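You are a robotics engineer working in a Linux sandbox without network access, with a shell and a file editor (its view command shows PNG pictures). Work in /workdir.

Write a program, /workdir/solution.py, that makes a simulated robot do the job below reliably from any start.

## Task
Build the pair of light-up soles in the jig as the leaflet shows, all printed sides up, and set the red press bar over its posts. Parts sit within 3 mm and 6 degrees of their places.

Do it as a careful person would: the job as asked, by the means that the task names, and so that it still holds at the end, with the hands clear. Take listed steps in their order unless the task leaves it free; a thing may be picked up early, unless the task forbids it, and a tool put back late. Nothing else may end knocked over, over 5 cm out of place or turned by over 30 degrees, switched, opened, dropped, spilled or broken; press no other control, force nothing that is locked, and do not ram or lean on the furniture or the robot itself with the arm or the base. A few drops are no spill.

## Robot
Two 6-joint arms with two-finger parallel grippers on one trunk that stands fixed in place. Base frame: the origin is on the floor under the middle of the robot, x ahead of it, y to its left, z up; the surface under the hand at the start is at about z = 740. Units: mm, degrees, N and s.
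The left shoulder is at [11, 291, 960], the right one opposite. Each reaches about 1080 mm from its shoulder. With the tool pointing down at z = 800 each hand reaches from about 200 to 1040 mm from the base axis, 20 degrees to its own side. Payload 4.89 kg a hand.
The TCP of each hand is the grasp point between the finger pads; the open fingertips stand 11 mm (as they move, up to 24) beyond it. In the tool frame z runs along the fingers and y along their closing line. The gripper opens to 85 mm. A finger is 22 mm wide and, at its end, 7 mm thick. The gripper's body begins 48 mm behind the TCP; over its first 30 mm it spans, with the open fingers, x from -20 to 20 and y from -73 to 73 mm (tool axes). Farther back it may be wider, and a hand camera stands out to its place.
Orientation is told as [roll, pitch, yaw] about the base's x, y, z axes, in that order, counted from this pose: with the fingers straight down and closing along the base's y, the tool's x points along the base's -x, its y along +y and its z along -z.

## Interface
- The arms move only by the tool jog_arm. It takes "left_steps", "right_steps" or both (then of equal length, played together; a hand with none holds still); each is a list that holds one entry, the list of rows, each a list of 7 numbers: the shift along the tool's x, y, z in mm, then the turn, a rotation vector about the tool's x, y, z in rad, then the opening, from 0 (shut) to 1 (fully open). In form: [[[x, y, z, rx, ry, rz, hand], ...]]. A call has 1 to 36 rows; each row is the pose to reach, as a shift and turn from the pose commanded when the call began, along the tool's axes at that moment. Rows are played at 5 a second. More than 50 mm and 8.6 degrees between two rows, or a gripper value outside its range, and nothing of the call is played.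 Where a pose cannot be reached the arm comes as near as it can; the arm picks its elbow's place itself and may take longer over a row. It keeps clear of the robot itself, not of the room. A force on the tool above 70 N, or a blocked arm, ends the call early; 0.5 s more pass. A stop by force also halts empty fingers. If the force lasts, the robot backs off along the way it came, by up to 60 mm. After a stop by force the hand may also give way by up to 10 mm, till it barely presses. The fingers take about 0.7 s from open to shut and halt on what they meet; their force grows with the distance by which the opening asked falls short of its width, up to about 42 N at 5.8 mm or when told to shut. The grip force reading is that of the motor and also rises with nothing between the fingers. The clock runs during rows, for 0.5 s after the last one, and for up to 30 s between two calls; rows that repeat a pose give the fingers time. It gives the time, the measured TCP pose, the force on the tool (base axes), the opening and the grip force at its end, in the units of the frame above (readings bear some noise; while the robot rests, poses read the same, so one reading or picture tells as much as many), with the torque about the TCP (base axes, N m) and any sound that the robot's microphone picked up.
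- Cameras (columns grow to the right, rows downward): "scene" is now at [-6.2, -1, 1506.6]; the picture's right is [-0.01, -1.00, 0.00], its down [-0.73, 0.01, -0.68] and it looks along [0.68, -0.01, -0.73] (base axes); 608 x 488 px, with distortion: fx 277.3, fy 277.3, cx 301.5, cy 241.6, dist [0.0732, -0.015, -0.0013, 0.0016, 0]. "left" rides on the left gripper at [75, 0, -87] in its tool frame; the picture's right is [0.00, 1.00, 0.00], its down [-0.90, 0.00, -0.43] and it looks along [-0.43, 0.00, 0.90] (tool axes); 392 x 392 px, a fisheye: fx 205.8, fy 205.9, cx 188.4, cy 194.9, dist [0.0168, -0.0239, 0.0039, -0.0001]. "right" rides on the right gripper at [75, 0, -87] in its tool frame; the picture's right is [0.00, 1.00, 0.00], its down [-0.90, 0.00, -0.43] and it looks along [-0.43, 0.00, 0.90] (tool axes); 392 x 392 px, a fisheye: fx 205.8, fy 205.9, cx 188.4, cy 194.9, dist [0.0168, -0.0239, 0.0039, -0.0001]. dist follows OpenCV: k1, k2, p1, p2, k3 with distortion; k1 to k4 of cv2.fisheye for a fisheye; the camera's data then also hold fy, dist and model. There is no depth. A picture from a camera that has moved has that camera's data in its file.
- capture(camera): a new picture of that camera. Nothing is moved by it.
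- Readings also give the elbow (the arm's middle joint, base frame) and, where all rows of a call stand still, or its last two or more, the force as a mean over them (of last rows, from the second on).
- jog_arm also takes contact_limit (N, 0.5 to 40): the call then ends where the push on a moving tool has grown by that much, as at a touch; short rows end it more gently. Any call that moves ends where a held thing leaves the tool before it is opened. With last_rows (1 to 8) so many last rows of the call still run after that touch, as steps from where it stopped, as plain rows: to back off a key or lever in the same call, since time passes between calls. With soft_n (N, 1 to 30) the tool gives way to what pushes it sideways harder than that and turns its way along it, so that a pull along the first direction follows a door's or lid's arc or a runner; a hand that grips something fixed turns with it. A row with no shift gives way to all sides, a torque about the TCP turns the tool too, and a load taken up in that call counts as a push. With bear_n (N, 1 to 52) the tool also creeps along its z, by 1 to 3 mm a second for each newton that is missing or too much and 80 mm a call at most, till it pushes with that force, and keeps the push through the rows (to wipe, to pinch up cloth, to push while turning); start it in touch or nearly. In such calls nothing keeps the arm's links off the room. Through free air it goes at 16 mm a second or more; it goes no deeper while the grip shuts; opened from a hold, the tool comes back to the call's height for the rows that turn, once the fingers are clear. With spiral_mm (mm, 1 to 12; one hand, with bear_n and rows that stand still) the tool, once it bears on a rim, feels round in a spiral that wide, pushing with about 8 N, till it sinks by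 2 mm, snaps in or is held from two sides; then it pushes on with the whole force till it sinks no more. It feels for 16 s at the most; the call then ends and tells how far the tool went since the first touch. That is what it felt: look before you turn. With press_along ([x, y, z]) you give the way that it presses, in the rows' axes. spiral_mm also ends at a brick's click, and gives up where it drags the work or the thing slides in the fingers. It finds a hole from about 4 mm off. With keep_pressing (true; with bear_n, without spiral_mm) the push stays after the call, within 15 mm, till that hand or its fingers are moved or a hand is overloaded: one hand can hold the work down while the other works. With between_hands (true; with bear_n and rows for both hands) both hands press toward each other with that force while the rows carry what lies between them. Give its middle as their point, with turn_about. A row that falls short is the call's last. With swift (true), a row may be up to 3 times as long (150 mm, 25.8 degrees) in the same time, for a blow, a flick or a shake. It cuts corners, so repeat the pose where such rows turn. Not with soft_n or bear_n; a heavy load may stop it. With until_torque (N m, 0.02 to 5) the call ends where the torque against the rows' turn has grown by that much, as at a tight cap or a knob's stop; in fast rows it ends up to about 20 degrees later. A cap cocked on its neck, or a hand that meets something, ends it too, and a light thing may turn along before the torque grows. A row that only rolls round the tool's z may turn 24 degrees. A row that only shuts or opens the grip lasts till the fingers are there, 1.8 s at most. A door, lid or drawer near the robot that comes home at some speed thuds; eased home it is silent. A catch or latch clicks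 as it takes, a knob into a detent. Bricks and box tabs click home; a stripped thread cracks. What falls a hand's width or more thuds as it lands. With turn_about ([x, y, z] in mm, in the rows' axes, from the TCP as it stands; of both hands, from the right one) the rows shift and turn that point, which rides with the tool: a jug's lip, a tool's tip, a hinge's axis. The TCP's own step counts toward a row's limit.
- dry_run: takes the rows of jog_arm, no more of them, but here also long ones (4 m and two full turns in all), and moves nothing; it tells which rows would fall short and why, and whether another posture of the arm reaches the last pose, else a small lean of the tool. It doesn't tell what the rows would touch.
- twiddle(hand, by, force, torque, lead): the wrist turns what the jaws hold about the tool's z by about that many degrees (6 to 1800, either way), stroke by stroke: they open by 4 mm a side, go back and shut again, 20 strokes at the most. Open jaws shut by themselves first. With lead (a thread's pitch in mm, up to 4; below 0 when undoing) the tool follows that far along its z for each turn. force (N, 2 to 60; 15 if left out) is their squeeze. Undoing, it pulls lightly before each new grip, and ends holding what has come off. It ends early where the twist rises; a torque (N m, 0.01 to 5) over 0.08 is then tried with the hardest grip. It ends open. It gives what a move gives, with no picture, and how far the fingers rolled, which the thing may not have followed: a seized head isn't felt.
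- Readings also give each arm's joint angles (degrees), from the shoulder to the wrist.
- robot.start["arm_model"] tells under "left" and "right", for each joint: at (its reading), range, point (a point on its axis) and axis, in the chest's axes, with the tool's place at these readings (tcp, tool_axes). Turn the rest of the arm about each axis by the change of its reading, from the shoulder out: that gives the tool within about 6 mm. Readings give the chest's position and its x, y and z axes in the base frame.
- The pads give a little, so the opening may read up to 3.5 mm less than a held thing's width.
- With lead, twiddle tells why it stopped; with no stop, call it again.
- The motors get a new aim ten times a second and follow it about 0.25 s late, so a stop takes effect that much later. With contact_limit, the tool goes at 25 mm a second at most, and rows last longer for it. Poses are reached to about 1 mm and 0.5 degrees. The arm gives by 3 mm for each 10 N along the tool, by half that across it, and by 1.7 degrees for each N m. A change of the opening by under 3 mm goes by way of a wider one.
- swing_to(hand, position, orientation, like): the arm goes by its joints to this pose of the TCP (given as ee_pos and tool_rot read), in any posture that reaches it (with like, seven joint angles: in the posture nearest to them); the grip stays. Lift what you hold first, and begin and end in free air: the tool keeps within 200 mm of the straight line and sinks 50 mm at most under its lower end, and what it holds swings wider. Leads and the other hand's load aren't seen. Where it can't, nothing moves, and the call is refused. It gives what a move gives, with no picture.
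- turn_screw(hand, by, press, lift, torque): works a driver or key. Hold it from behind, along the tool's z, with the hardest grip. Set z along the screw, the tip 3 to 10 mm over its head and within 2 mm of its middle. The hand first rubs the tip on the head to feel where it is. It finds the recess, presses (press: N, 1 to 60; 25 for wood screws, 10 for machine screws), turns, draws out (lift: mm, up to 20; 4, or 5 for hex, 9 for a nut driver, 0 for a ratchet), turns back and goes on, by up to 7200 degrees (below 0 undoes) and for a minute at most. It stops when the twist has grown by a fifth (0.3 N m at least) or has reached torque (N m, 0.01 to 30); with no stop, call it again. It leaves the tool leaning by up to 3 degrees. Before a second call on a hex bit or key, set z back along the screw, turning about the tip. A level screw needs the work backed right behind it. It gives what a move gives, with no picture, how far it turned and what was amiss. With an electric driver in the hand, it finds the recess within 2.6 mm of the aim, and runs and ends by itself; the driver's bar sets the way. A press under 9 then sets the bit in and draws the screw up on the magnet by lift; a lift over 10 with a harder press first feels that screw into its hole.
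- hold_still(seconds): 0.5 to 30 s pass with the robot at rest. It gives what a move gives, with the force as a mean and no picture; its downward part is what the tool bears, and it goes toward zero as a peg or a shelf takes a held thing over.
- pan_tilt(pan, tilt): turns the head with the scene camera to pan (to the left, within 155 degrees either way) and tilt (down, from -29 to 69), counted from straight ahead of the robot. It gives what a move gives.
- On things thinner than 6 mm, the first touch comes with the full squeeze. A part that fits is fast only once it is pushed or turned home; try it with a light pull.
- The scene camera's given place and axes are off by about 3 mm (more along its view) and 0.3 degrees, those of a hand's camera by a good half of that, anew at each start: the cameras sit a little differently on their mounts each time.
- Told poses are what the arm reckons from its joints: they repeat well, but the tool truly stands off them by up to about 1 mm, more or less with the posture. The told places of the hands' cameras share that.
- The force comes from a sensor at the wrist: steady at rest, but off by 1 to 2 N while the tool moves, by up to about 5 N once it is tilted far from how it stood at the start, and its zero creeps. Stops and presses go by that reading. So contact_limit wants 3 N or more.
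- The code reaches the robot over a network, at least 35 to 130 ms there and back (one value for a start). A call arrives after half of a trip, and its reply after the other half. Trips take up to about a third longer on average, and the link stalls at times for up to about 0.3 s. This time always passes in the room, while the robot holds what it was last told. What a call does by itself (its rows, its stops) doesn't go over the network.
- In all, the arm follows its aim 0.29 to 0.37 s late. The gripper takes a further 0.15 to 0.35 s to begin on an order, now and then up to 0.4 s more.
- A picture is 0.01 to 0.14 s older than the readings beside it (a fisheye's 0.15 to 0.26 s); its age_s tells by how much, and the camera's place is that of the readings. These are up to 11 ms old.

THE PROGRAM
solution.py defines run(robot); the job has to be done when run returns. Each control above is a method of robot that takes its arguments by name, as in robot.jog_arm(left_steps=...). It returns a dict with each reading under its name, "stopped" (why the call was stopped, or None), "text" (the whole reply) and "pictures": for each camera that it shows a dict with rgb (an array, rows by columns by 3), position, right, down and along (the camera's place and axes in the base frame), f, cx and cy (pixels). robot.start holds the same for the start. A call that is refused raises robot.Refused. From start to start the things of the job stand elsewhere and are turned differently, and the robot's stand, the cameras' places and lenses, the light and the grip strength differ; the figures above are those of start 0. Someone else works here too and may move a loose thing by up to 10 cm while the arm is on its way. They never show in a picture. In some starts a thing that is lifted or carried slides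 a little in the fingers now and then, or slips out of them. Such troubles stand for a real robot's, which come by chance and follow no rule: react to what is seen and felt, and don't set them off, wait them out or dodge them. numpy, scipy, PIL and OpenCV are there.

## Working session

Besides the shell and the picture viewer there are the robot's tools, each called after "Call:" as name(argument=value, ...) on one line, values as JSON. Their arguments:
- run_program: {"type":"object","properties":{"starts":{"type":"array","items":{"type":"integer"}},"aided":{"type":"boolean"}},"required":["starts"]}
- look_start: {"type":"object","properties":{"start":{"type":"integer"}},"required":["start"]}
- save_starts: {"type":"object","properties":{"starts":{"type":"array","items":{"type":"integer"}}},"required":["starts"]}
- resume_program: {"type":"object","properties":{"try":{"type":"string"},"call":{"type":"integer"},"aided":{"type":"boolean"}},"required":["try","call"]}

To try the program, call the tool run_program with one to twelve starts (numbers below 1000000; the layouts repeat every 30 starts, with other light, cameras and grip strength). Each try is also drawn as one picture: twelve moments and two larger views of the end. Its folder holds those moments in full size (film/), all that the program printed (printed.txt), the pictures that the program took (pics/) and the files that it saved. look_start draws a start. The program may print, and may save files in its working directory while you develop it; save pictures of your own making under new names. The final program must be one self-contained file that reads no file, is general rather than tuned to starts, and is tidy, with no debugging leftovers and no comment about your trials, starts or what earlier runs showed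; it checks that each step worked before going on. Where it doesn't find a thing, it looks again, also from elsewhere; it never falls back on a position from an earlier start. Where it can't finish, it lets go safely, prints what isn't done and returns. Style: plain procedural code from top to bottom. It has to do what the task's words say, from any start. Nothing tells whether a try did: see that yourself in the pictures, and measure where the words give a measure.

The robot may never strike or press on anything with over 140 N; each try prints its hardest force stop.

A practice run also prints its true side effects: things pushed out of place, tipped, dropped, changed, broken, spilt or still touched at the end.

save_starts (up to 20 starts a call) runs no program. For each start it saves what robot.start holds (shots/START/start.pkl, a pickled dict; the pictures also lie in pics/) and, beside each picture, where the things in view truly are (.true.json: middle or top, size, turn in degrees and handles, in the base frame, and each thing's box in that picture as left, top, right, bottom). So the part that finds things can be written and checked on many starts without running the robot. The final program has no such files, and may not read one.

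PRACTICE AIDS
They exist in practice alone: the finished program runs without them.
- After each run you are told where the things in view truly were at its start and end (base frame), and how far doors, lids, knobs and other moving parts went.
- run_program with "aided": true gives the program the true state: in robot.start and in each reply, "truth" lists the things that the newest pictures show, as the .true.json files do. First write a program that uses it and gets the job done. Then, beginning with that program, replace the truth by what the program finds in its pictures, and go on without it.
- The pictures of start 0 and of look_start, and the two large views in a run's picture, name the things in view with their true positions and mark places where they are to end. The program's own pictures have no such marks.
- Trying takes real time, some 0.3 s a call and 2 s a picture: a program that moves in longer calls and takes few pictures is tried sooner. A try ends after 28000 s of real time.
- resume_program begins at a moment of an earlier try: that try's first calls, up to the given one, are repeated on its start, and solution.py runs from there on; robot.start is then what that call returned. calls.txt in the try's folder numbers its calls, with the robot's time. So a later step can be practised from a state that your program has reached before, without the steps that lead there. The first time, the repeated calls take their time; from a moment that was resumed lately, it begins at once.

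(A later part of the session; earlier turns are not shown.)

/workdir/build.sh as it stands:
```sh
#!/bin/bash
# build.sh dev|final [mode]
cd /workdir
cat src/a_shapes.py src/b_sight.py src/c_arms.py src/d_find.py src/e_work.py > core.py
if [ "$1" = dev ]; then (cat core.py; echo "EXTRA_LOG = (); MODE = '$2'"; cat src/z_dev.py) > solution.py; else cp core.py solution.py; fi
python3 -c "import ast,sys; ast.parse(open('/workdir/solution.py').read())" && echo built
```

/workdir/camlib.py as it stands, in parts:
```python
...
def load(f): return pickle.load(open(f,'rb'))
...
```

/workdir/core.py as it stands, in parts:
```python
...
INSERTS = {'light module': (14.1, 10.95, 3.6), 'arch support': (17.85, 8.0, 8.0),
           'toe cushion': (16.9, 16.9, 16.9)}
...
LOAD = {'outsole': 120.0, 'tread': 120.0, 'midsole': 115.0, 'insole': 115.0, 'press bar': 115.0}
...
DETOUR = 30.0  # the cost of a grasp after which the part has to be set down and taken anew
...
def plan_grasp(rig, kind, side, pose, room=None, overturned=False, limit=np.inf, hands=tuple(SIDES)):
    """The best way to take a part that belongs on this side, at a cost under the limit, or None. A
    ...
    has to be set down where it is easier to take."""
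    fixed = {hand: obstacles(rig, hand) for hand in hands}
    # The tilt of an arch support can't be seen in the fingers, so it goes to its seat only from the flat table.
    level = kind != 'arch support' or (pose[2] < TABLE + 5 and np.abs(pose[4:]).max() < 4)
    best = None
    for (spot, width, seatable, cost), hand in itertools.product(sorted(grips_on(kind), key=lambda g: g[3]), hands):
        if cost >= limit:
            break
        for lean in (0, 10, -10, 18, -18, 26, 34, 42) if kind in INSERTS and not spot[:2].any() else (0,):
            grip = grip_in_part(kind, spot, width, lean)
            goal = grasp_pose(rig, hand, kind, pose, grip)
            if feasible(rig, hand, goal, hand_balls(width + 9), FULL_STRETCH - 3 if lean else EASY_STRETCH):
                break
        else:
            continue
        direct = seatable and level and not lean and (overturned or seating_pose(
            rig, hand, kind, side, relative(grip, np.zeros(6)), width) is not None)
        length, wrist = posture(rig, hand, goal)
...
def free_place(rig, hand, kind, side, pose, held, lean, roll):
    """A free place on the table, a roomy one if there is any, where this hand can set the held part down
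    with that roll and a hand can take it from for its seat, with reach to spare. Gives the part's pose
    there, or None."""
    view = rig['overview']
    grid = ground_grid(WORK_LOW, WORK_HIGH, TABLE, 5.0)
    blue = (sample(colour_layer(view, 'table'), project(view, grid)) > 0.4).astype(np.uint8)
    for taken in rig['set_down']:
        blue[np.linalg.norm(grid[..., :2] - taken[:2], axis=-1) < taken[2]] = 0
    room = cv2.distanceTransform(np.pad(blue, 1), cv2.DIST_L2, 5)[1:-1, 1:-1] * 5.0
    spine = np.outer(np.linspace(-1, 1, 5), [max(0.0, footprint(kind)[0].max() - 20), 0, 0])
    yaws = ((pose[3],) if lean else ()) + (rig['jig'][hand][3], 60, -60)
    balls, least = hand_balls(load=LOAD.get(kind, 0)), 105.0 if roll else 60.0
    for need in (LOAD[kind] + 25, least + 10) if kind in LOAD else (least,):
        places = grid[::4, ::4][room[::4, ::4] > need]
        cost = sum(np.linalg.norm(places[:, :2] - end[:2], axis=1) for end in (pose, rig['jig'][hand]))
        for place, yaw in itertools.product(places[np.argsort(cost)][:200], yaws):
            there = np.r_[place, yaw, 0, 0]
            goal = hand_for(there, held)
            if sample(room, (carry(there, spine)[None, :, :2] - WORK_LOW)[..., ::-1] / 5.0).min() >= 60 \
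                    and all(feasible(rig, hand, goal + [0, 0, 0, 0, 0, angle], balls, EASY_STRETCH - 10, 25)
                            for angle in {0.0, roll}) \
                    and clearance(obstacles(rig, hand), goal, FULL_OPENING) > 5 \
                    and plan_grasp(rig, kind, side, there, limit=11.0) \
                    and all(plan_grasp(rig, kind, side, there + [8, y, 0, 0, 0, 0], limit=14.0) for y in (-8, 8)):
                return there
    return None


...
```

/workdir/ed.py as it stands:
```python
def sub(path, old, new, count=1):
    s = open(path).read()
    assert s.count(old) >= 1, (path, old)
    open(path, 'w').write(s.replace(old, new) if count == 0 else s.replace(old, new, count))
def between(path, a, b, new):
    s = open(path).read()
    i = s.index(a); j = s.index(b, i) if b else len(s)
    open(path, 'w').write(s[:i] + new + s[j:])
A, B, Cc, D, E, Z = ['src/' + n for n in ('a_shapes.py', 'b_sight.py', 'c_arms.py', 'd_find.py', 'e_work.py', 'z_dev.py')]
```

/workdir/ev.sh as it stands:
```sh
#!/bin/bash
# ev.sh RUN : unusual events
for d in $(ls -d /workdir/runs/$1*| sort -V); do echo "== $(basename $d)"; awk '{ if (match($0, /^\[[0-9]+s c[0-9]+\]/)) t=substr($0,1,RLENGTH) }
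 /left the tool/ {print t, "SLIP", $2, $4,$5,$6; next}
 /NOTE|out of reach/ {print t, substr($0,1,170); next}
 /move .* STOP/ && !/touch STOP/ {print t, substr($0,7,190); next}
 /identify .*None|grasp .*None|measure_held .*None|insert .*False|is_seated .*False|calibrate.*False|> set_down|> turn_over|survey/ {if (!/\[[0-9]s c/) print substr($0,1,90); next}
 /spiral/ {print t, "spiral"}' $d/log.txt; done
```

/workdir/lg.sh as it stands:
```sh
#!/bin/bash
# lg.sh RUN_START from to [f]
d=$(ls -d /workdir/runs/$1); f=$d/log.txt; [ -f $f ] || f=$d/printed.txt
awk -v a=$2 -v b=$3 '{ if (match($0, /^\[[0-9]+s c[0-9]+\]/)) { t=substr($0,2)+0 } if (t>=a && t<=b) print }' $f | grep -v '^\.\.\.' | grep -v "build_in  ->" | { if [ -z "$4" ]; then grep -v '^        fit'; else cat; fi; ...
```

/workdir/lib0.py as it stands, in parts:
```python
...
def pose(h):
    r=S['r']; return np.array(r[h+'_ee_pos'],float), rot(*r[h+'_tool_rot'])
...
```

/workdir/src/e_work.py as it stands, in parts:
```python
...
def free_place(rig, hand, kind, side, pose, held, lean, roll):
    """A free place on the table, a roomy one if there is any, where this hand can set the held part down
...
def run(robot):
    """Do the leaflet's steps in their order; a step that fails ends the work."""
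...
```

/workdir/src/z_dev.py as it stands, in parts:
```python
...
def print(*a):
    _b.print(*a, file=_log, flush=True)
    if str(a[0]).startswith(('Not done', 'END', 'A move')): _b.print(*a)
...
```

```bash
cd /workdir && cat > t_fp.py <<'E'
import pickle, numpy as np, time, glob, sys, importlib, cProfile, pstats
np.set_printoptions(precision=1, suppress=True, linewidth=200)
d='runs/041_start244/'
for mod in ('final_v2','core'):
    m=importlib.import_module(mod)
    rig,(kind,rough),n=pickle.load(open(d+'rig195.pkl','rb'))
    pg=m.plan_grasp; log=[]
    def w(rig,kind,side,pose,**k):
        t=time.time(); r=pg(rig,kind,side,pose,**k); log.append((pose[:4].tolist(),k['limit'],r and round(float(r['cost']),1),round(time.time()-t,2))); return r
    m.plan_grasp=w
    t=time.time()
    print(m.free_place(rig,'right',kind,'left',np.array([925.35,-103.59,740.72,0,0,0]),np.array([-8.8,0.14,-25.98,-15.23,9.31,-2.42]),True,0.0),time.time()-t,len(log))
    print([(round(p[0]),round(p[1]),round(p[3]),l,c,t) for p,l,c,t in log if p[3]<1 and p[3]>-0.01 and p[3]==0][:70])
E
python3 t_fp.py
```

```text
[810. -80. 740.   0.   0.   0.] 2.235957145690918 5
[(830, -80, 0, 11.0, None, 0.39), (810, -80, 0, 11.0, 10.3, 0.86)]
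[550. 100. 740.   0.   0.   0.] 44.68325161933899 120
[(830, -80, 0, 11.0, None, 0.36), (810, -80, 0, 11.0, 10.3, 0.81), (818, -88, 0, 14.0, None, 0.38), (830, -100, 0, 11.0, None, 0.27), (810, -100, 0, 11.0, None, 0.27), (830, -120, 0, 11.0, None, 0.48), (850, -140, 0, 11.0, None, 0.31), (810, -120, 0, 11.0, None, 0.28), (830, -140, 0, 11.0, None, 0.28), (850, -160, 0, 11.0, None, 0.32), (890, -180, 0, 11.0, None, 0.32), (870, -180, 0, 11.0, None, 0.31), (850, -180, 0, 11.0, None, 0.34), (890, -200, 0, 11.0, None, 0.32), (870, -200, 0, 11.0, None, 0.33), (910, -200, 0, 11.0, None, 0.38), (850, -200, 0, 11.0, None, 0.35), (930, -200, 0, 11.0, None, 0.56), (950, -200, 0, 11.0, None, 0.16), (870, -220, 0, 11.0, None, 0.29), (890, -220, 0, 11.0, None, 0.35), (850, -220, 0, 11.0, None, 0.35), (910, -220, 0, 11.0, None, 0.35), (830, -220, 0, 11.0, None, 0.31), (930, -220, 0, 11.0, None, 0.31), (950, -220, 0, 11.0, None, 0.28), (870, -240, 0, 11.0, None, 0.52), (890, -240, 0, 11.0, None, 0.31), (850, -240, 0, 11.0, None, 0.5), (910, -240, 0, 11.0, None, 0.34), (550, 100, 0, 11.0, 4.8, 0.67), (558, 92, 0, 14.0, 4.9, 0.67), (558, 108, 0, 14.0, 4.8, 0.67)]
```

```bash
cd /workdir && python3 - <<'E'
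from ed import *
sub(E, """        for lean in (0, 10, -10, 18, -18, 26, 34, 42) if kind in INSERTS and not spot[:2].any() else (0,):
""", """        may_lean = kind in INSERTS and not spot[:2].any() and limit > DETOUR
        for lean in (0, 10, -10, 18, -18, 26, 34, 42) if may_lean else (0,):
""")
sub(E, """                    and plan_grasp(rig, kind, side, there, limit=11.0) \\
                    and all(plan_grasp(rig, kind, side, there + [8, y, 0, 0, 0, 0], limit=14.0) for y in (-8, 8)):
""", """                    and all(plan_grasp(rig, kind, side, there + [spare, y, 0, 0, 0, 0], limit=11.5)
                            for y in {-spare, spare}):
""")
sub(E, """    for need in (LOAD[kind] + 25, least + 10) if kind in LOAD else (least,):
""", """    for spare, need in itertools.product((7, 0), (LOAD[kind] + 25, least + 10) if kind in LOAD else (least,)):
""")
between(E, '    """A free place on the table, a roomy', "    view = rig['overview']", '''    """A free place on the table where this hand can set the held part down with that roll and a hand can
    take it from for its seat, if possible with reach and room to spare. Gives the part's pose there, or None."""
''')
E
./build.sh dev && awk 'length>120' core.py; python3 t_fp.py | cut -c1-300; grep -A26 "^def free_place" core.py
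```

```text
built
[810. -80. 740.   0.   0.   0.] 2.882883310317993 5
[(830, -80, 0, 11.0, None, 0.45), (810, -80, 0, 11.0, 10.3, 1.09)]
[550. 100. 740.   0.   0.   0.] 28.969659090042114 115
[(837, -87, 0, 11.5, None, 0.34), (817, -87, 0, 11.5, None, 0.22), (837, -107, 0, 11.5, None, 0.22), (817, -107, 0, 11.5, None, 0.23), (837, -127, 0, 11.5, None, 0.32), (857, -147, 0, 11.5, None, 0.23), (817, -127, 0, 11.5, None, 0.29), (837, -147, 0, 11.5, None, 0.23), (857, -167, 0, 11.5, None, 0.
def free_place(rig, hand, kind, side, pose, held, lean, roll):
    """A free place on the table where this hand can set the held part down with that roll and a hand can
    take it from for its seat, if possible with reach and room to spare. Gives the part's pose there, or None."""
    view = rig['overview']
    grid = ground_grid(WORK_LOW, WORK_HIGH, TABLE, 5.0)
    blue = (sample(colour_layer(view, 'table'), project(view, grid)) > 0.4).astype(np.uint8)
    for taken in rig['set_down']:
        blue[np.linalg.norm(grid[..., :2] - taken[:2], axis=-1) < taken[2]] = 0
    room = cv2.distanceTransform(np.pad(blue, 1), cv2.DIST_L2, 5)[1:-1, 1:-1] * 5.0
    spine = np.outer(np.linspace(-1, 1, 5), [max(0.0, footprint(kind)[0].max() - 20), 0, 0])
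    yaws = ((pose[3],) if lean else ()) + (rig['jig'][hand][3], 60, -60)
    balls, least = hand_balls(load=LOAD.get(kind, 0)), 105.0 if roll else 60.0
    for spare, need in itertools.product((7, 0), (LOAD[kind] + 25, least + 10) if kind in LOAD else (least,)):
        places = grid[::4, ::4][room[::4, ::4] > need]
        cost = sum(np.linalg.norm(places[:, :2] - end[:2], axis=1) for end in (pose, rig['jig'][hand]))
        for place, yaw in itertools.product(places[np.argsort(cost)][:200], yaws):
            there = np.r_[place, yaw, 0, 0]
            goal = hand_for(there, held)
            if sample(room, (carry(there, spine)[None, :, :2] - WORK_LOW)[..., ::-1] / 5.0).min() >= 60 \
                    and all(feasible(rig, hand, goal + [0, 0, 0, 0, 0, angle], balls, EASY_STRETCH - 10, 25)
                            for angle in {0.0, roll}) \
                    and clearance(obstacles(rig, hand), goal, FULL_OPENING) > 5 \
                    and all(plan_grasp(rig, kind, side, there + [spare, y, 0, 0, 0, 0], limit=11.5)
                            for y in {-spare, spare}):
                return there
    return None
```

Call:
run_program(starts=[244,304,305,307,309,312,315,317,321,324,325,329], aided=true)

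```text
start 244: the program ran to its end; ended at 673 s after 359 calls; force stops 0; side effects: none; picture: runs/042_start244/film.png
truly, at the start (base frame, mm): left outsole middle [660.0, 25.0, 749.0], turned 94.0 degrees; light module middle [851.0, 360.0, 746.0], turned 66.0 degrees; arch support middle [835.0, -14.0, 746.0], turned -147.0 degrees; toe cushion middle [926.0, -105.0, 746.0], turned 85.0 degrees; left midsole middle [633.0, 549.0, 759.0], turned -91.0 degrees; left insole middle [666.0, -192.0, 758.0], turned -72.0 degrees; right outsole middle [531.0, 394.0, 749.0], turned -114.0 degrees; light module middle [884.0, 562.0, 746.0], turned -18.0 degrees; arch support middle [878.0, 143.0, 746.0], turned -9.0 degrees; toe cushion middle [628.0, -381.0, 746.0], turned 4.0 degrees; right midsole middle [634.0, -104.0, 759.0], turned -69.0 degrees; right insole middle [632.0, 642.0, 758.0], turned -88.0 degrees; press bar middle [640.0, -297.0, 752.0], turned 1.0 degrees; wooden rest middle [647.0, -149.0, 748.0], turned -70.0 degrees; wooden rest middle [630.0, 596.0, 748.0], turned -89.0 degrees
truly, at the end (base frame, mm): left outsole middle [715.0, 252.0, 757.0], turned -90.0 degrees; left insole middle [714.0, 252.0, 766.0], turned -90.0 degrees; right outsole middle [716.0, 147.0, 757.0], turned -90.0 degrees; right insole middle [715.0, 147.0, 766.0], turned -90.0 degrees; press bar middle [670.0, 200.0, 780.0], turned 90.0 degrees; wooden rest middle [630.0, 596.0, 748.0], turned -89.0 degrees
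END [673s c359] 13 done; views 68 cpu 77

start 304: the program ran to its end; ended at 673 s after 357 calls; force stops 0; side effects: none; picture: runs/042_start304/film.png
truly, at the start (base frame, mm): left outsole middle [660.0, 25.0, 749.0], turned 94.0 degrees; light module middle [851.0, 360.0, 746.0], turned 66.0 degrees; arch support middle [835.0, -14.0, 746.0], turned -147.0 degrees; toe cushion middle [926.0, -105.0, 746.0], turned 85.0 degrees; left midsole middle [633.0, 549.0, 759.0], turned -91.0 degrees; left insole middle [666.0, -192.0, 758.0], turned -72.0 degrees; right outsole middle [531.0, 394.0, 749.0], turned -114.0 degrees; light module middle [884.0, 562.0, 746.0], turned -18.0 degrees; arch support middle [878.0, 143.0, 746.0], turned -9.0 degrees; toe cushion middle [628.0, -381.0, 746.0], turned 4.0 degrees; right midsole middle [634.0, -104.0, 759.0], turned -69.0 degrees; right insole middle [632.0, 642.0, 758.0], turned -88.0 degrees; press bar middle [640.0, -297.0, 752.0], turned 1.0 degrees; wooden rest middle [647.0, -149.0, 748.0], turned -70.0 degrees
truly, at the end (base frame, mm): left outsole middle [716.0, 252.0, 757.0], turned -90.0 degrees; left insole middle [715.0, 252.0, 766.0], turned -90.0 degrees; right outsole middle [716.0, 147.0, 757.0], turned -90.0 degrees; right insole middle [715.0, 147.0, 766.0], turned -90.0 degrees; press bar middle [671.0, 199.0, 780.0], turned 90.0 degrees; wooden rest middle [630.0, 596.0, 748.0], turned -89.0 degrees
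END [672s c357] 13 done; views 65 cpu 36

start 305: the program ran to its end; ended at 634 s after 345 calls; force stops 0; side effects: none; picture: runs/042_start305/film.png
truly, at the start (base frame, mm): left outsole middle [645.0, -123.0, 749.0], turned -103.0 degrees; light module middle [919.0, 366.0, 746.0], turned 23.0 degrees; arch support middle [773.0, -221.0, 746.0], turned 108.0 degrees; toe cushion middle [846.0, -61.0, 746.0], turned 3.0 degrees; left midsole middle [617.0, 386.0, 759.0], turned -94.0 degrees; left insole middle [616.0, -352.0, 758.0], turned -81.0 degrees; right outsole middle [570.0, 252.0, 749.0], turned 95.0 degrees; light module middle [788.0, 316.0, 746.0], turned -11.0 degrees; arch support middle [783.0, -100.0, 746.0], turned 130.0 degrees; toe cushion middle [839.0, -330.0, 746.0], turned 111.0 degrees; right midsole middle [599.0, -260.0, 759.0], turned -78.0 degrees; right insole middle [621.0, 479.0, 758.0], turned -91.0 degrees; press bar middle [724.0, -513.0, 752.0], turned -26.0 degrees; wooden rest middle [605.0, -307.0, 748.0], turned -79.0 degrees
truly, at the end (base frame, mm): left outsole middle [716.0, 103.0, 757.0], turned -90.0 degrees; left insole middle [715.0, 102.0, 766.0], turned -90.0 degrees; right outsole middle [715.0, -3.0, 757.0], turned -90.0 degrees; right insole middle [715.0, -3.0, 766.0], turned -90.0 degrees; press bar middle [670.0, 50.0, 780.0], turned 90.0 degrees; wooden rest middle [616.0, 432.0, 748.0], turned -92.0 degrees; wooden rest middle [605.0, -307.0, 748.0], turned -79.0 degrees
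END [634s c345] 13 done; views 67 cpu 28

start 307: the program ran to its end; ended at 758 s after 413 calls; force stops 0; side effects: none; picture: runs/042_start307/film.png
truly, at the start (base frame, mm): left outsole middle [613.0, -114.0, 749.0], turned -110.0 degrees; light module middle [925.0, 421.0, 746.0], turned 139.0 degrees; arch support middle [811.0, -35.0, 746.0], turned -49.0 degrees; toe cushion middle [870.0, -179.0, 746.0], turned -83.0 degrees; left midsole middle [680.0, 441.0, 759.0], turned -68.0 degrees; left insole middle [572.0, -336.0, 758.0], turned -84.0 degrees; right outsole middle [745.0, 274.0, 749.0], turned -93.0 degrees; light module middle [784.0, 116.0, 746.0], turned 28.0 degrees; arch support middle [834.0, -94.0, 746.0], turned -13.0 degrees; toe cushion middle [849.0, 132.0, 746.0], turned 11.0 degrees; right midsole middle [560.0, -244.0, 759.0], turned -81.0 degrees; right insole middle [643.0, 526.0, 758.0], turned -65.0 degrees; press bar middle [690.0, -438.0, 752.0], turned 178.0 degrees; wooden rest middle [563.0, -291.0, 748.0], turned -83.0 degrees; wooden rest middle [659.0, 482.0, 748.0], turned -66.0 degrees; leaflet middle [1008.0, 122.0, 873.0], turned -92.0 degrees
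truly, at the end (base frame, mm): left outsole middle [665.0, 153.0, 757.0], turned -90.0 degrees; left insole middle [665.0, 153.0, 766.0], turned -90.0 degrees; right outsole middle [665.0, 47.0, 757.0], turned -91.0 degrees; right insole middle [665.0, 48.0, 766.0], turned -91.0 degrees; press bar middle [620.0, 99.0, 780.0], turned -90.0 degrees; wooden rest middle [659.0, 482.0, 748.0], turned -66.0 degrees; wooden rest middle [563.0, -291.0, 748.0], turned -83.0 degrees
END [758s c413] 13 done; views 77 cpu 39

start 309: the program ran to its end; ended at 709 s after 387 calls; force stops 0; side effects: none; picture: runs/042_start309/film.png
truly, at the start (base frame, mm): left outsole middle [551.0, -27.0, 749.0], turned -118.0 degrees; light module middle [873.0, 461.0, 746.0], turned -61.0 degrees; arch support middle [775.0, -175.0, 746.0], turned -41.0 degrees; toe cushion middle [953.0, -190.0, 746.0], turned 47.0 degrees; left midsole middle [683.0, 510.0, 759.0], turned -75.0 degrees; left insole middle [597.0, -268.0, 758.0], turned -108.0 degrees; right outsole middle [736.0, 364.0, 749.0], turned 108.0 degrees; light module middle [815.0, 247.0, 746.0], turned 99.0 degrees; arch support middle [876.0, -166.0, 746.0], turned 61.0 degrees; toe cushion middle [801.0, -234.0, 746.0], turned 163.0 degrees; right midsole middle [623.0, -179.0, 759.0], turned -105.0 degrees; right insole middle [657.0, 599.0, 758.0], turned -72.0 degrees; press bar middle [651.0, -385.0, 752.0], turned -14.0 degrees; wooden rest middle [607.0, -223.0, 748.0], turned -106.0 degrees; wooden rest middle [667.0, 554.0, 748.0], turned -73.0 degrees; leaflet middle [971.0, 143.0, 873.0], turned -90.0 degrees
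truly, at the end (base frame, mm): left outsole middle [666.0, 203.0, 757.0], turned -91.0 degrees; left insole middle [665.0, 203.0, 766.0], turned -90.0 degrees; right outsole middle [665.0, 97.0, 757.0], turned -90.0 degrees; right insole middle [665.0, 97.0, 766.0], turned -90.0 degrees; press bar middle [620.0, 149.0, 780.0], turned 90.0 degrees; wooden rest middle [667.0, 554.0, 748.0], turned -73.0 degrees
END [709s c387] 13 done; views 76 cpu 61

start 312: the program ran to its end; ended at 687 s after 381 calls; force stops 0; side effects: none; picture: runs/042_start312/film.png
truly, at the start (base frame, mm): left outsole middle [675.0, 67.0, 749.0], turned -109.0 degrees; light module middle [605.0, 691.0, 746.0], turned -86.0 degrees; arch support middle [929.0, 87.0, 746.0], turned -123.0 degrees; toe cushion middle [872.0, -74.0, 746.0], turned -56.0 degrees; left midsole middle [742.0, 559.0, 759.0], turned -96.0 degrees; left insole middle [738.0, -165.0, 758.0], turned -96.0 degrees; right outsole middle [711.0, 428.0, 749.0], turned -99.0 degrees; light module middle [850.0, 295.0, 746.0], turned 136.0 degrees; arch support middle [917.0, 267.0, 746.0], turned 86.0 degrees; toe cushion middle [1000.0, 9.0, 746.0], turned 80.0 degrees; right midsole middle [745.0, -72.0, 759.0], turned -93.0 degrees; right insole middle [748.0, 651.0, 758.0], turned -93.0 degrees; press bar middle [709.0, -263.0, 752.0], turned 170.0 degrees; wooden rest middle [738.0, -118.0, 748.0], turned -94.0 degrees
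truly, at the end (base frame, mm): left outsole middle [716.0, 303.0, 757.0], turned -90.0 degrees; left insole middle [715.0, 302.0, 766.0], turned -91.0 degrees; right outsole middle [716.0, 197.0, 757.0], turned -90.0 degrees; right insole middle [715.0, 198.0, 766.0], turned -90.0 degrees; press bar middle [670.0, 250.0, 780.0], turned -90.0 degrees; wooden rest middle [742.0, 605.0, 748.0], turned -94.0 degrees
END [686s c381] 13 done; views 69 cpu 41

start 315: the program ran to its end; ended at 879 s after 440 calls; force stops 0; side effects: none; picture: runs/042_start315/film.png
truly, at the start (base frame, mm): left outsole middle [695.0, -86.0, 749.0], turned -103.0 degrees; light module middle [823.0, 397.0, 746.0], turned -94.0 degrees; arch support middle [867.0, -109.0, 746.0], turned 146.0 degrees; toe cushion middle [972.0, -253.0, 746.0], turned -25.0 degrees; left midsole middle [692.0, 432.0, 759.0], turned -66.0 degrees; left insole middle [725.0, -308.0, 758.0], turned -61.0 degrees; right outsole middle [661.0, 284.0, 749.0], turned -84.0 degrees; light module middle [788.0, 241.0, 746.0], turned 91.0 degrees; arch support middle [897.0, 57.0, 746.0], turned -5.0 degrees; toe cushion middle [988.0, -376.0, 746.0], turned 64.0 degrees; right midsole middle [678.0, -228.0, 759.0], turned -58.0 degrees; right insole middle [652.0, 516.0, 758.0], turned -63.0 degrees; press bar middle [715.0, -468.0, 752.0], turned -23.0 degrees; wooden rest middle [699.0, -269.0, 748.0], turned -59.0 degrees
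truly, at the end (base frame, mm): left outsole middle [766.0, 152.0, 757.0], turned -90.0 degrees; left insole middle [766.0, 153.0, 766.0], turned -90.0 degrees; right outsole middle [766.0, 47.0, 757.0], turned -90.0 degrees; right insole middle [766.0, 47.0, 766.0], turned -89.0 degrees; press bar middle [721.0, 100.0, 780.0], turned 90.0 degrees; wooden rest middle [669.0, 473.0, 748.0], turned -65.0 degrees
END [879s c440] 13 done; views 78 cpu 146

start 317: the program ran to its end; ended at 736 s after 375 calls; force stops 0; side effects: none; picture: runs/042_start317/film.png
truly, at the start (base frame, mm): left outsole middle [476.0, 6.0, 749.0], turned 63.0 degrees; light module middle [443.0, 345.0, 746.0], turned -154.0 degrees; arch support middle [740.0, 111.0, 746.0], turned 176.0 degrees; toe cushion middle [682.0, -104.0, 746.0], turned 129.0 degrees; left midsole middle [507.0, 516.0, 759.0], turned -123.0 degrees; left insole middle [537.0, -231.0, 758.0], turned -78.0 degrees; right outsole middle [707.0, 376.0, 749.0], turned -93.0 degrees; light module middle [899.0, 526.0, 746.0], turned -96.0 degrees; arch support middle [785.0, 167.0, 746.0], turned 149.0 degrees; toe cushion middle [929.0, -48.0, 746.0], turned -84.0 degrees; right midsole middle [515.0, -141.0, 759.0], turned -75.0 degrees; right insole middle [556.0, 596.0, 758.0], turned -120.0 degrees; press bar middle [772.0, -297.0, 752.0], turned 2.0 degrees; wooden rest middle [523.0, -186.0, 748.0], turned -76.0 degrees; leaflet middle [955.0, 222.0, 873.0], turned -91.0 degrees; wooden rest middle [529.0, 558.0, 748.0], turned -121.0 degrees
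truly, at the end (base frame, mm): left outsole middle [615.0, 252.0, 757.0], turned -90.0 degrees; left insole middle [615.0, 252.0, 766.0], turned -89.0 degrees; right outsole middle [616.0, 147.0, 757.0], turned -90.0 degrees; right insole middle [615.0, 147.0, 766.0], turned -90.0 degrees; press bar middle [570.0, 200.0, 780.0], turned 90.0 degrees; wooden rest middle [529.0, 558.0, 748.0], turned -121.0 degrees; green last middle [620.0, -870.0, 773.0], turned -102.0 degrees
END [736s c375] 13 done; views 71 cpu 54

start 321: the program ran to its end; ended at 695 s after 367 calls; force stops 0; side effects: none; picture: runs/042_start321/film.png
truly, at the start (base frame, mm): left outsole middle [584.0, -56.0, 749.0], turned -82.0 degrees; light module middle [720.0, 308.0, 746.0], turned -35.0 degrees; arch support middle [819.0, 3.0, 746.0], turned -49.0 degrees; toe cushion middle [903.0, -129.0, 746.0], turned -136.0 degrees; left midsole middle [739.0, 448.0, 759.0], turned -98.0 degrees; left insole middle [669.0, -265.0, 758.0], turned -88.0 degrees; right outsole middle [856.0, 290.0, 749.0], turned -165.0 degrees; light module middle [738.0, 635.0, 746.0], turned 3.0 degrees; arch support middle [803.0, -235.0, 746.0], turned -140.0 degrees; toe cushion middle [811.0, -153.0, 746.0], turned 63.0 degrees; right midsole middle [663.0, -172.0, 759.0], turned -85.0 degrees; right insole middle [750.0, 540.0, 758.0], turned -95.0 degrees; press bar middle [702.0, -401.0, 752.0], turned 151.0 degrees; wooden rest middle [742.0, 494.0, 748.0], turned -97.0 degrees; wooden rest middle [663.0, -219.0, 748.0], turned -86.0 degrees; leaflet middle [1041.0, 159.0, 873.0], turned -91.0 degrees
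truly, at the end (base frame, mm): left outsole middle [716.0, 202.0, 757.0], turned -90.0 degrees; left insole middle [715.0, 203.0, 766.0], turned -91.0 degrees; right outsole middle [716.0, 97.0, 757.0], turned -90.0 degrees; right insole middle [715.0, 97.0, 766.0], turned -91.0 degrees; press bar middle [670.0, 150.0, 780.0], turned -90.0 degrees; wooden rest middle [742.0, 494.0, 748.0], turned -97.0 degrees
END [695s c367] 13 done; views 66 cpu 39

start 324: the program ran to its end; ended at 689 s after 381 calls; force stops 0; side effects: none; picture: runs/042_start324/film.png
truly, at the start (base frame, mm): left outsole middle [649.0, 5.0, 749.0], turned -91.0 degrees; light module middle [888.0, 402.0, 746.0], turned 80.0 degrees; arch support middle [861.0, -18.0, 746.0], turned 62.0 degrees; toe cushion middle [889.0, 38.0, 746.0], turned -147.0 degrees; left midsole middle [658.0, 510.0, 759.0], turned -109.0 degrees; left insole middle [694.0, -202.0, 758.0], turned -91.0 degrees; right outsole middle [761.0, 374.0, 749.0], turned 100.0 degrees; light module middle [889.0, 544.0, 746.0], turned 80.0 degrees; arch support middle [1000.0, -54.0, 746.0], turned 22.0 degrees; toe cushion middle [898.0, 214.0, 746.0], turned 3.0 degrees; right midsole middle [694.0, -109.0, 759.0], turned -88.0 degrees; right insole middle [685.0, 599.0, 758.0], turned -106.0 degrees; press bar middle [846.0, -328.0, 752.0], turned 157.0 degrees; wooden rest middle [691.0, -155.0, 748.0], turned -90.0 degrees
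truly, at the end (base frame, mm): left outsole middle [715.0, 253.0, 757.0], turned -90.0 degrees; left insole middle [715.0, 253.0, 766.0], turned -90.0 degrees; right outsole middle [715.0, 148.0, 757.0], turned -90.0 degrees; right insole middle [714.0, 148.0, 766.0], turned -90.0 degrees; press bar middle [671.0, 200.0, 780.0], turned -90.0 degrees; wooden rest middle [669.0, 555.0, 748.0], turned -107.0 degrees
END [689s c381] 13 done; views 71 cpu 48

start 325: the program ran to its end; ended at 676 s after 373 calls; force stops 0; side effects: none; picture: runs/042_start325/film.png
truly, at the start (base frame, mm): left outsole middle [602.0, -55.0, 749.0], turned -104.0 degrees; light module middle [887.0, 82.0, 746.0], turned 118.0 degrees; arch support middle [792.0, -132.0, 746.0], turned -26.0 degrees; toe cushion middle [922.0, -455.0, 746.0], turned 142.0 degrees; left midsole middle [771.0, 407.0, 759.0], turned -95.0 degrees; left insole middle [755.0, -302.0, 758.0], turned -92.0 degrees; right outsole middle [802.0, 282.0, 749.0], turned -73.0 degrees; light module middle [652.0, 450.0, 746.0], turned -97.0 degrees; arch support middle [1005.0, -174.0, 746.0], turned -172.0 degrees; toe cushion middle [971.0, -305.0, 746.0], turned 171.0 degrees; right midsole middle [755.0, -209.0, 759.0], turned -88.0 degrees; right insole middle [777.0, 500.0, 758.0], turned -92.0 degrees; press bar middle [802.0, -372.0, 752.0], turned 1.0 degrees; wooden rest middle [752.0, -255.0, 748.0], turned -90.0 degrees
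truly, at the end (base frame, mm): left outsole middle [766.0, 152.0, 757.0], turned -90.0 degrees; left insole middle [765.0, 152.0, 766.0], turned -90.0 degrees; right outsole middle [766.0, 47.0, 757.0], turned -90.0 degrees; right midsole middle [765.0, 47.0, 760.0], turned -90.0 degrees; right insole middle [766.0, 47.0, 766.0], turned -90.0 degrees; press bar middle [721.0, 100.0, 780.0], turned 90.0 degrees; wooden rest middle [771.0, 453.0, 748.0], turned -93.0 degrees
END [676s c373] 13 done; views 69 cpu 36

start 329: the program ran to its end; ended at 1131 s after 605 calls; force stops 0; side effects: none; picture: runs/042_start329/film.png
truly, at the start (base frame, mm): left outsole middle [629.0, -41.0, 749.0], turned -89.0 degrees; light module middle [778.0, 321.0, 746.0], turned -32.0 degrees; arch support middle [877.0, 106.0, 746.0], turned -131.0 degrees; toe cushion middle [845.0, -79.0, 746.0], turned -112.0 degrees; left midsole middle [616.0, 494.0, 759.0], turned -77.0 degrees; left insole middle [575.0, -273.0, 758.0], turned -128.0 degrees; right outsole middle [520.0, 296.0, 749.0], turned 105.0 degrees; light module middle [870.0, 330.0, 746.0], turned -129.0 degrees; arch support middle [889.0, 159.0, 746.0], turned 120.0 degrees; toe cushion middle [831.0, -228.0, 746.0], turned 35.0 degrees; right midsole middle [630.0, -198.0, 759.0], turned -125.0 degrees; right insole middle [593.0, 584.0, 758.0], turned -74.0 degrees; press bar middle [796.0, -404.0, 752.0], turned 170.0 degrees; wooden rest middle [600.0, -233.0, 748.0], turned -126.0 degrees
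truly, at the end (base frame, mm): left outsole middle [716.0, 202.0, 757.0], turned -90.0 degrees; left insole middle [716.0, 202.0, 766.0], turned -91.0 degrees; right outsole middle [716.0, 97.0, 757.0], turned -90.0 degrees; right insole middle [715.0, 97.0, 766.0], turned -90.0 degrees; press bar middle [670.0, 149.0, 780.0], turned -90.0 degrees; wooden rest middle [602.0, 538.0, 748.0], turned -75.0 degrees
END [1131s c605] 13 done; views 146 cpu 204
```

```bash
cd /workdir && python3 judge.py 042; ./ev.sh 042 | grep -v "survey" | cut -c1-120 | awk '/identify .*None/ {n++; next} {if (n) print "   (" n " x not found)"; n=0; print}' | head -120
```

```text
042_start244 12 parts; worst [1. 0. 1. 0.] []
042_start304 12 parts; worst [1.5 0.  1.  0. ] []
042_start305 12 parts; worst [1.4 0.  1.  0. ] []
042_start307 12 parts; worst [2. 0. 1. 0.] []
042_start309 12 parts; worst [1.5 0.  1.  0. ] []
042_start312 12 parts; worst [1.5 0.  1.  0. ] []
042_start315 12 parts; worst [1.3 0.  1.  0. ] []
042_start317 12 parts; worst [1.3 0.  1.  0. ] []
042_start321 12 parts; worst [1.4 0.  1.  0. ] []
042_start324 12 parts; worst [1.5 0.  1.  0. ] []
042_start325 12 parts; worst [1. 0. 0. 0.] []
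042_start329 12 parts; worst [1.6 0.  1.  0. ] []
== 042_start244
[310s c170]   grasp [] -> None 
[370s c202] > set_down [ right toe cushion left (925.14 -103.8 740.65 -0.04 -0.06 0.04) (-
== 042_start304
[377s c199] > set_down [ right toe cushion left (926.02 -105.51 740.4 -0.02 -0.07 0.04) (-
== 042_start305
[288s c151]   grasp [] -> None 
== 042_start307
[133s c77] SLIP the [738.1, 262.9, 841.2]
[133s c77] move left  STOP (738 261.9 845.1 20.1 -0.2 0.2) want (610.9 152.52 808.09 0.2 0.14 0) F [0.8, -0.4, -0.2] T [
[137s c79]   insert  -> False 
[144s c84]   is_seated [left light module left] -> False 
[162s c94] > set_down [ left light module left (783.41 117.48 741.18 118.49 0 0) (0.08 -0.
   (2 x not found)
[249s c140] > turn_over [ left light module (0.07 -0.03 -30.22 0.06 -0.16 0.22) 22.00] {}
[281s c151] > set_down [ right light module right (776.01 271.72 740.73 -3.02 0 -0) (-0.1 
[353s c188]   grasp [] -> None 
[467s c249] move right spiral STOP (705.5 153.3 783.7 2.2 1.3 -0.1) want  F [-0.4, -1.3, 1.6] T [0.09, -0.12, -0.01] gap
== 042_start309
[103s c58] SLIP the [742.5, 332.7, 844.5]
[103s c58] move left  STOP (742.5 332.6 844.8 -11.6 -0.1 0.2) want (635.84 97.81 790.45 -180.2 -0.4 0) F [-0.2, 0.2, -0.
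[106s c60]   insert  -> False 
[114s c65]   is_seated [left outsole right] -> False 
   (2 x not found)
[147s c79] SLIP the [752.5, 333.4, 844.4]
[147s c79] move left  STOP (752.8 333.7 844.9 -13 0 0.1) want (635.78 97.24 791 -180.22 -0.3 0) F [0.7, -0.5, -0.4] T [0
[150s c81]   insert  -> False 
[158s c86]   is_seated [left outsole right] -> False 
   (2 x not found)
[435s c234] > set_down [ right toe cushion right (953.7 -189.5 741.19 -0.08 -0.07 0.02) (-
== 042_start312
[211s c122] > set_down [ left arch support left (930.09 86.44 739.39 148.45 -0.04 -0.06) (
[316s c182] > set_down [ right toe cushion left (1000.3 8.72 741.11 -0.07 -0.28 0.1) (10.5
[401s c223] > set_down [ right toe cushion right (873.25 -73.38 739.7 0.02 -0.01 0.02) (-0
== 042_start315
[138s c79] move left spiral STOP (710.6 151.1 785.2 0.3 -0.4 0.2) want  F [0.1, 0.5, 1.1] T [0.0, 0.02, 0.02] gap 21.5 s
[183s c101] > set_down [ left light module right (787.65 240.78 740.8 1.37 -0.02 -0) (4.14
[300s c164] > set_down [ left arch support right (895.75 56.22 739.84 84.89 0.01 0.01) (-9
[326s c178] SLIP the [753.1, 46.8, 807.6]
[326s c178] move left  STOP (753.1 46.8 807.6 -0.3 -0.2 0.1) want (753.34 46.93 807.66 -0.36 -0.09 0) F [-0.2, -0.4, 0.0
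[331s c180]   insert  -> False 
[340s c186]   is_seated [left arch support right] -> False 
[367s c200] > set_down [ right arch support right (770.39 65.79 757.78 8.33 -0.08 0) (8 0.
[443s c240] > set_down [ right toe cushion left (988.58 -376.26 741.02 -0.06 -0.11 0.02) (
[564s c283] > set_down [ right toe cushion left (972.67 -253.02 740.92 -0.05 -0.09 0.04) (
== 042_start317
[136s c64] SLIP the [604.5, 190.4, 843.5]
[136s c64] move left  STOP (606.3 194.3 845 -0.3 -0.1 0.2) want (586.79 147.02 791.5 0.07 0.05 0) F [-0.4, -0.2, -0.7] T
[139s c66]   insert  -> False 
[146s c71]   is_seated [left outsole right] -> False 
   (2 x not found)
[217s c106] move left spiral STOP (559.6 250.8 785 0.5 0.6 0.3) want  F [0.5, 0.4, 0.8] T [0.08, -0.08, -0.01] gap 21.6 
[438s c218] > set_down [ right toe cushion right (929.36 -48.83 741.15 -0.05 -0.15 0.11) (
== 042_start321
[279s c149] > set_down [ left arch support right (817.62 2.37 739.49 41.57 0.02 -0.15) (-0
[353s c187] > set_down [ right toe cushion left (811.75 -151.96 740.93 -0.06 -0 0) (-0.4 0
== 042_start324
[180s c101] SLIP the [661.6, 149.4, 808.5]
[180s c101] move left  STOP (661.6 149.5 808.6 0.4 -0.3 0) want (662.09 149.46 807.71 0.44 -0.17 0) F [0.3, -0.7, 0.6] T
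[184s c103]   insert  -> False 
[193s c109]   is_seated [left light module right] -> False 
[291s c165] > set_down [ right arch support left (999.33 -54.99 740.34 112.04 0 -0.07) (10
[378s c204] > set_down [ left toe cushion left (889.06 39.54 740.89 -0.06 -0.05 -0.04) (-9
== 042_start325
[162s c95]   grasp [] -> None 
[262s c152] > set_down [ right arch support right (1004.61 -175 740.05 97.43 -0.02 -0.02) 
[371s c211] > set_down [ right toe cushion left (970.93 -305.65 740.66 -0.04 -0.06 0.02) (
[600s c334] SLIP the [823.8, 47.6, 800.0]
[600s c334] move left  STOP (824.4 46.6 802.5 -0.1 0.1 0) want (703.09 45.58 813.1 -0.13 0 0) F [0.1, -0.1, 0.4] T [0.01
== 042_start329
[68s c37] SLIP the [429.6, 559.6, 1020.9]
[68s c37] move right  STOP (685.2 199.6 840.2 -0 0.2 -0.5) want (686.79 202.45 791.21 -0.17 -0.11 0) F [0.3, 0.1, -0.2] 
[72s c39]   insert  -> False 
[78s c44]   is_seated [right outsole left] -> False 
   (11 x not found)
[155s c79] > turn_over [ right tread (28.18 -0.26 -26.2 -0 -0.18 -0.15) 58.50] {}
[155s c79] SLIP the [429.6, 559.0, 1019.2]
[155s c79] move right  STOP (538 -41 932.2 26.5 -0.4 0) want (470 -40 1000 45 0 0) F [0.4, -0.1, -0.2] T [0.01, 0.06, -0
[168s c88]   is_seated [right outsole left] -> False 
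   (11 x not found)
[249s c123] > turn_over [ right tread (28.42 -0.43 -26.21 0.04 -0.21 -0.16) 58.50] {}
[279s c134] > set_down [ left outsole left (634.09 -35.08 740.17 0.05 -0.12 -0.03) (38.09 
   (22 x not found)
[474s c226]   is_seated [left outsole right] -> False 
[633s c324] SLIP the [705.5, 98.8, 808.5]
[633s c324] move left  STOP (705.7 98.9 808.4 -0.4 0.1 -0.1) want (706.28 98.58 808.08 -0.49 -0.03 0) F [0.7, 0.1, -1.0]
[637s c326]   insert  -> False 
[645s c332]   is_seated [left arch support right] -> False 
[659s c342] > set_down [ left arch support right (815.59 134.09 754.87 17.32 -1.67 -1.06) 
[727s c380] > set_down [ right toe cushion left (831.01 -227.6 740.98 -0.07 0 -0) (0.27 -0
[938s c496] SLIP the [428.7, 559.6, 1021.6]
[938s c496] move right  STOP (603.6 -84.2 844.8 -24.1 -0.1 -0.5) want (687.31 202.92 798.46 -0.66 -0.58 0) F [0.5, -0.1,
[941s c498]   insert  -> False 
[953s c505]   is_seated [right insole left] -> False 
```

```bash
cd /workdir && W=150 ./lg.sh 042_start329 279 520 | grep -v -E "find_leaning|find_blotch.*None|  inspect  -> None|move " | awk '/identify .*None/ {n++; skip=1; next} /truth/ && skip {skip=0; last=$0; next} {if (n) print "   (" n " x not found)"; n=0; skip=0; print}' | head -60
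```

```text
[279s c134]   turn_over  -> [left (38.09 0.04 -24.75 179.96 0.21 -0.16) 73.00] 
[279s c134] > set_down [ left outsole left (634.09 -35.08 740.17 0.05 -0.12 -0.03) (38.09 0.04 -24.75 179.96 0.21 -0.16) 73.00] {}
[290s c138]   set_down  -> (870 500 740 -0.03 0 0) 
[290s c138] > inspect [ outsole (716.05 150.59 740.83 -0.03 0 0)] {}
   (2 x not found)
[306s c145] > inspect [ tread (716.05 150.59 740.83 -0.03 0 0)] {}
   (2 x not found)
[317s c149] > inspect [ outsole (736.1 250.58 740.83 -0.03 0 0)] {}
   (2 x not found)
[326s c153] > inspect [ tread (736.1 250.58 740.83 -0.03 0 0)] {}
   (2 x not found)
[334s c157] > inspect [ outsole (736 50.58 740.83 -0.03 0 0)] {}
   (2 x not found)
[343s c161] > inspect [ tread (736 50.58 740.83 -0.03 0 0)] {}
   (2 x not found)
[351s c165] > inspect [ outsole (671.13 300.62 740.83 -0.03 0 0)] {}
   (2 x not found)
[360s c169] > inspect [ tread (671.13 300.62 740.83 -0.03 0 0)] {}
   (2 x not found)
[368s c173] > inspect [ outsole (670.98 0.62 740.83 -0.03 0 0)] {}
   (2 x not found)
[377s c177] > inspect [ tread (670.98 0.62 740.83 -0.03 0 0)] {}
   (2 x not found)
[384s c181] > inspect [ outsole (870 500 740 -0.03 0 0)] {}
[390s c183]   identify [outsole] -> [left (872.54 501.4 740.75 -0.36 -0.12 0)] 
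        truth [('left outs', [871.0, 500.0, 749.0], 0.0, 0), ('right out', [520.0, 296.0, 749.0], 195.0, 0)]
[390s c183]   inspect  -> {hand=left grip=(-28 0 27.7 0 0 0) width=58.50 opening=67.50 direct=True cost=7.06 kind=outsole side=left pose=(872.54 501.4
[399s c189]   grasp [] -> (28.48 0.03 -28.05 0.08 -0.27 0.01) 
[399s c189] > insert [ outsole left left (28.48 0.03 -28.05 0.08 -0.27 0.01) 58.50] {}
[403s c191]   measure_held [left outsole left] -> (28.36 -0.17 -28.06 -0.12 -0.12 0.06) 
[406s c193]   insert  -> True 
[414s c200]   is_seated [left outsole left] -> True 
        truth [('left outs', [714.0, 202.0, 757.0], 0.0, 0), ('right out', [520.0, 296.0, 749.0], 195.0, 0)]
[414s c200] > inspect [ outsole (714.68 149.7 740.23 -0.18 0 0)] {}
   (2 x not found)
[436s c206]   survey [] ->  
        truth []
[436s c206] > inspect [ outsole (515.76 294.76 740 -162 0 0)] {}
[441s c208]   identify [outsole] -> [right (521.78 297.21 740.74 -164.55 -0.1 0)] 
        truth [('left outs', [714.0, 202.0, 757.0], 0.0, 0), ('right out', [520.0, 296.0, 749.0], 195.0, 0)]
[441s c208]   inspect  -> {hand=left grip=(-28 0 27.7 180 0 0) width=58.50 opening=67.50 direct=True cost=4.09 kind=outsole side=right pose=(521.78 29
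[451s c214]   grasp [] -> (-27.42 -0.13 -27.54 -179.99 -0.09 -0.01) 
[451s c214] > insert [ outsole right left (-27.42 -0.13 -27.54 -179.99 -0.09 -0.01) 58.50] {}
[458s c217]   measure_held [left outsole right] -> (-28.86 -1.28 -27.3 -179.9 -0.02 0.02) 
[462s c219]   insert  -> True 
[474s c226]   is_seated [left outsole right] -> False 
        truth [('left outs', [714.0, 202.0, 757.0], 0.0, 0), ('right out', [716.0, 97.0, 759.0], 0.0, 1)]
[474s c226] > inspect [ outsole (716.02 98.09 748.83 -0.03 0 0)] {}
[483s c230]   identify [outsole] -> [right (715.33 97.28 750.13 0.17 -1.73 -0.1)] 
        truth [('left outs', [714.0, 202.0, 757.0], 0.0, 0), ('right out', [716.0, 97.0, 759.0], 0.0, 1)]
[483s c230]   inspect  -> {hand=right grip=(-28 0 27.7 0 0 0) width=58.50 opening=67.50 direct=True cost=7.59 kind=outsole side=right pose=(715.33 97.
[494s c236]   grasp [] -> (28.39 0.2 -27.07 -0.1 -1.4 0.23) 
[494s c236] > insert [ outsole right right (28.39 0.2 -27.07 -0.1 -1.4 0.23) 58.50] {}
[495s c238]   measure_held [right outsole right] -> (28.35 0.53 -27.08 -0.36 -1.35 0.23) 
[498s c240]   insert  -> True 
[507s c247]   is_seated [right outsole right] -> True 
        truth [('left outs', [714.0, 202.0, 757.0], 0.0, 0), ('right out', [715.0, 97.0, 757.0], 0.0, 0)]
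[507s c247] > inspect [ light module (862.59 332.59 740 120 0 0)] {}
[518s c251]   identify [light module] -> [left (871.4 331.52 741.28 140.54 0.02 -0.01)] 
        truth [('light mod', [778.0, 321.0, 746.0], 58.0, 0), ('light mod', [870.0, 330.0, 746.0], -39.0, 0)]
```

```bash
cd /workdir && cat > t_prof.py <<'E'
import pickle, numpy as np, time, cProfile, pstats, core as m
rig,(kind,rough),n=pickle.load(open('runs/041_start244/rig195.pkl','rb'))
t=time.time()
cProfile.run("r=m.free_place(rig,'right',kind,'left',np.array([925.35,-103.59,740.72,0,0,0]),np.array([-8.8,0.14,-25.98,-15.23,9.31,-2.42]),True,0.0)",'/tmp/p')
print(r,time.time()-t)
pstats.Stats('/tmp/p').sort_stats('cumtime').print_stats(12)
E
python3 t_prof.py | grep -v "^$" | cut -c1-130
```

```text
[550. 100. 740.   0.   0.   0.] 62.757399797439575
Thu Dec 24 06:36:36 2026    /tmp/p
         47647185 function calls (47647129 primitive calls) in 62.755 seconds
   Ordered by: cumulative time
   List reduced from 277 to 12 due to restriction <12>
   ncalls  tottime  percall  cumtime  percall filename:lineno(function)
        1    0.000    0.000   62.755   62.755 {built-in method builtins.exec}
        1    0.000    0.000   62.755   62.755 <string>:1(<module>)
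        1    0.008    0.008   62.755   62.755 /workdir/core.py:1308(free_place)
      287    0.001    0.000   60.926    0.212 {built-in method builtins.all}
      229    0.002    0.000   60.772    0.265 /workdir/core.py:1330(<genexpr>)
      115    0.126    0.001   60.769    0.528 /workdir/core.py:1071(plan_grasp)
     2559    0.414    0.000   46.066    0.018 /workdir/core.py:1045(seating_pose)
    61589    0.885    0.000   27.229    0.000 /workdir/core.py:1058(hand_for)
   168192    5.788    0.000   22.695    0.000 /workdir/core.py:59(numbers)
    67109    0.240    0.000   19.365    0.000 /workdir/core.py:547(feasible)
    96363    0.713    0.000   18.065    0.000 /workdir/core.py:64(within)
    80076    3.476    0.000   17.121    0.000 /workdir/core.py:519(posture)
```

```bash
cd /workdir && ./build.sh final && cp solution.py final_v3.py && md5sum solution.py && diff final_v2.py final_v3.py; awk 'length>120' solution.py
```

```text
built
0040859af585bde8770ae254f8e35ccc  solution.py
1071c1071
< def plan_grasp(rig, kind, side, pose, room=None, overturned=False, limit=np.inf):
---
> def plan_grasp(rig, kind, side, pose, room=None, overturned=False, limit=np.inf, hands=tuple(SIDES)):
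1075c1075
<     fixed = {hand: obstacles(rig, hand) for hand in SIDES}
---
>     fixed = {hand: obstacles(rig, hand) for hand in hands}
1079c1079
<     for (spot, width, seatable, cost), hand in itertools.product(sorted(grips_on(kind), key=lambda g: g[3]), SIDES):
---
>     for (spot, width, seatable, cost), hand in itertools.product(sorted(grips_on(kind), key=lambda g: g[3]), hands):
1082c1082,1083
<         for lean in (0, 10, -10, 18, -18, 26, 34, 42) if kind in INSERTS and not spot[:2].any() else (0,):
---
>         may_lean = kind in INSERTS and not spot[:2].any() and limit > DETOUR
>         for lean in (0, 10, -10, 18, -18, 26, 34, 42) if may_lean else (0,):
1308,1309c1309,1310
<     """A free place on the table, a roomy one if there is any, where this hand can set the held part down
<     with that roll and a hand can take it from for its seat. Gives the part's pose there, or None."""
---
>     """A free place on the table where this hand can set the held part down with that roll and a hand can
>     take it from for its seat, if possible with reach and room to spare. Gives the part's pose there, or None."""
1319c1320
<     for need in (LOAD[kind] + 25, least + 10) if kind in LOAD else (least,):
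---
>     for spare, need in itertools.product((7, 0), (LOAD[kind] + 25, least + 10) if kind in LOAD else (least,)):
1329c1330,1331
<                     and plan_grasp(rig, kind, side, there, limit=11.0) is not None:
---
>                     and all(plan_grasp(rig, kind, side, there + [spare, y, 0, 0, 0, 0], limit=11.5)
>                             for y in {-spare, spare}):
1512,1513c1514,1515
<     height = TRAVEL + (50 if kind == 'press bar' else 0)
<     for _ in range(4):
---
>     height, passed_on = TRAVEL + (50 if kind == 'press bar' else 0), False
>     for _ in range(5):
1537,1539c1539,1545
<         plan = plan_grasp(rig, kind, side, pose, room, overturned)
<         if (plan and plan['hand'] != hand) or np.linalg.norm(pose[:2] - rough[:2]) > 30:
<             hand, rough = plan['hand'] if plan else hand, pose
---
>         # At the edge of an arm's reach each hand's view may favour the other, so the second keeps the job if it can.
>         plan = plan_grasp(rig, kind, side, pose, room, overturned, 2 * DETOUR, [hand]) if passed_on else None
>         plan = plan or plan_grasp(rig, kind, side, pose, room, overturned)
>         if plan and plan['hand'] != hand:
>             hand, rough, passed_on = plan['hand'], pose, True
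>         elif np.linalg.norm(pose[:2] - rough[:2]) > 30:
>             rough = pose
```

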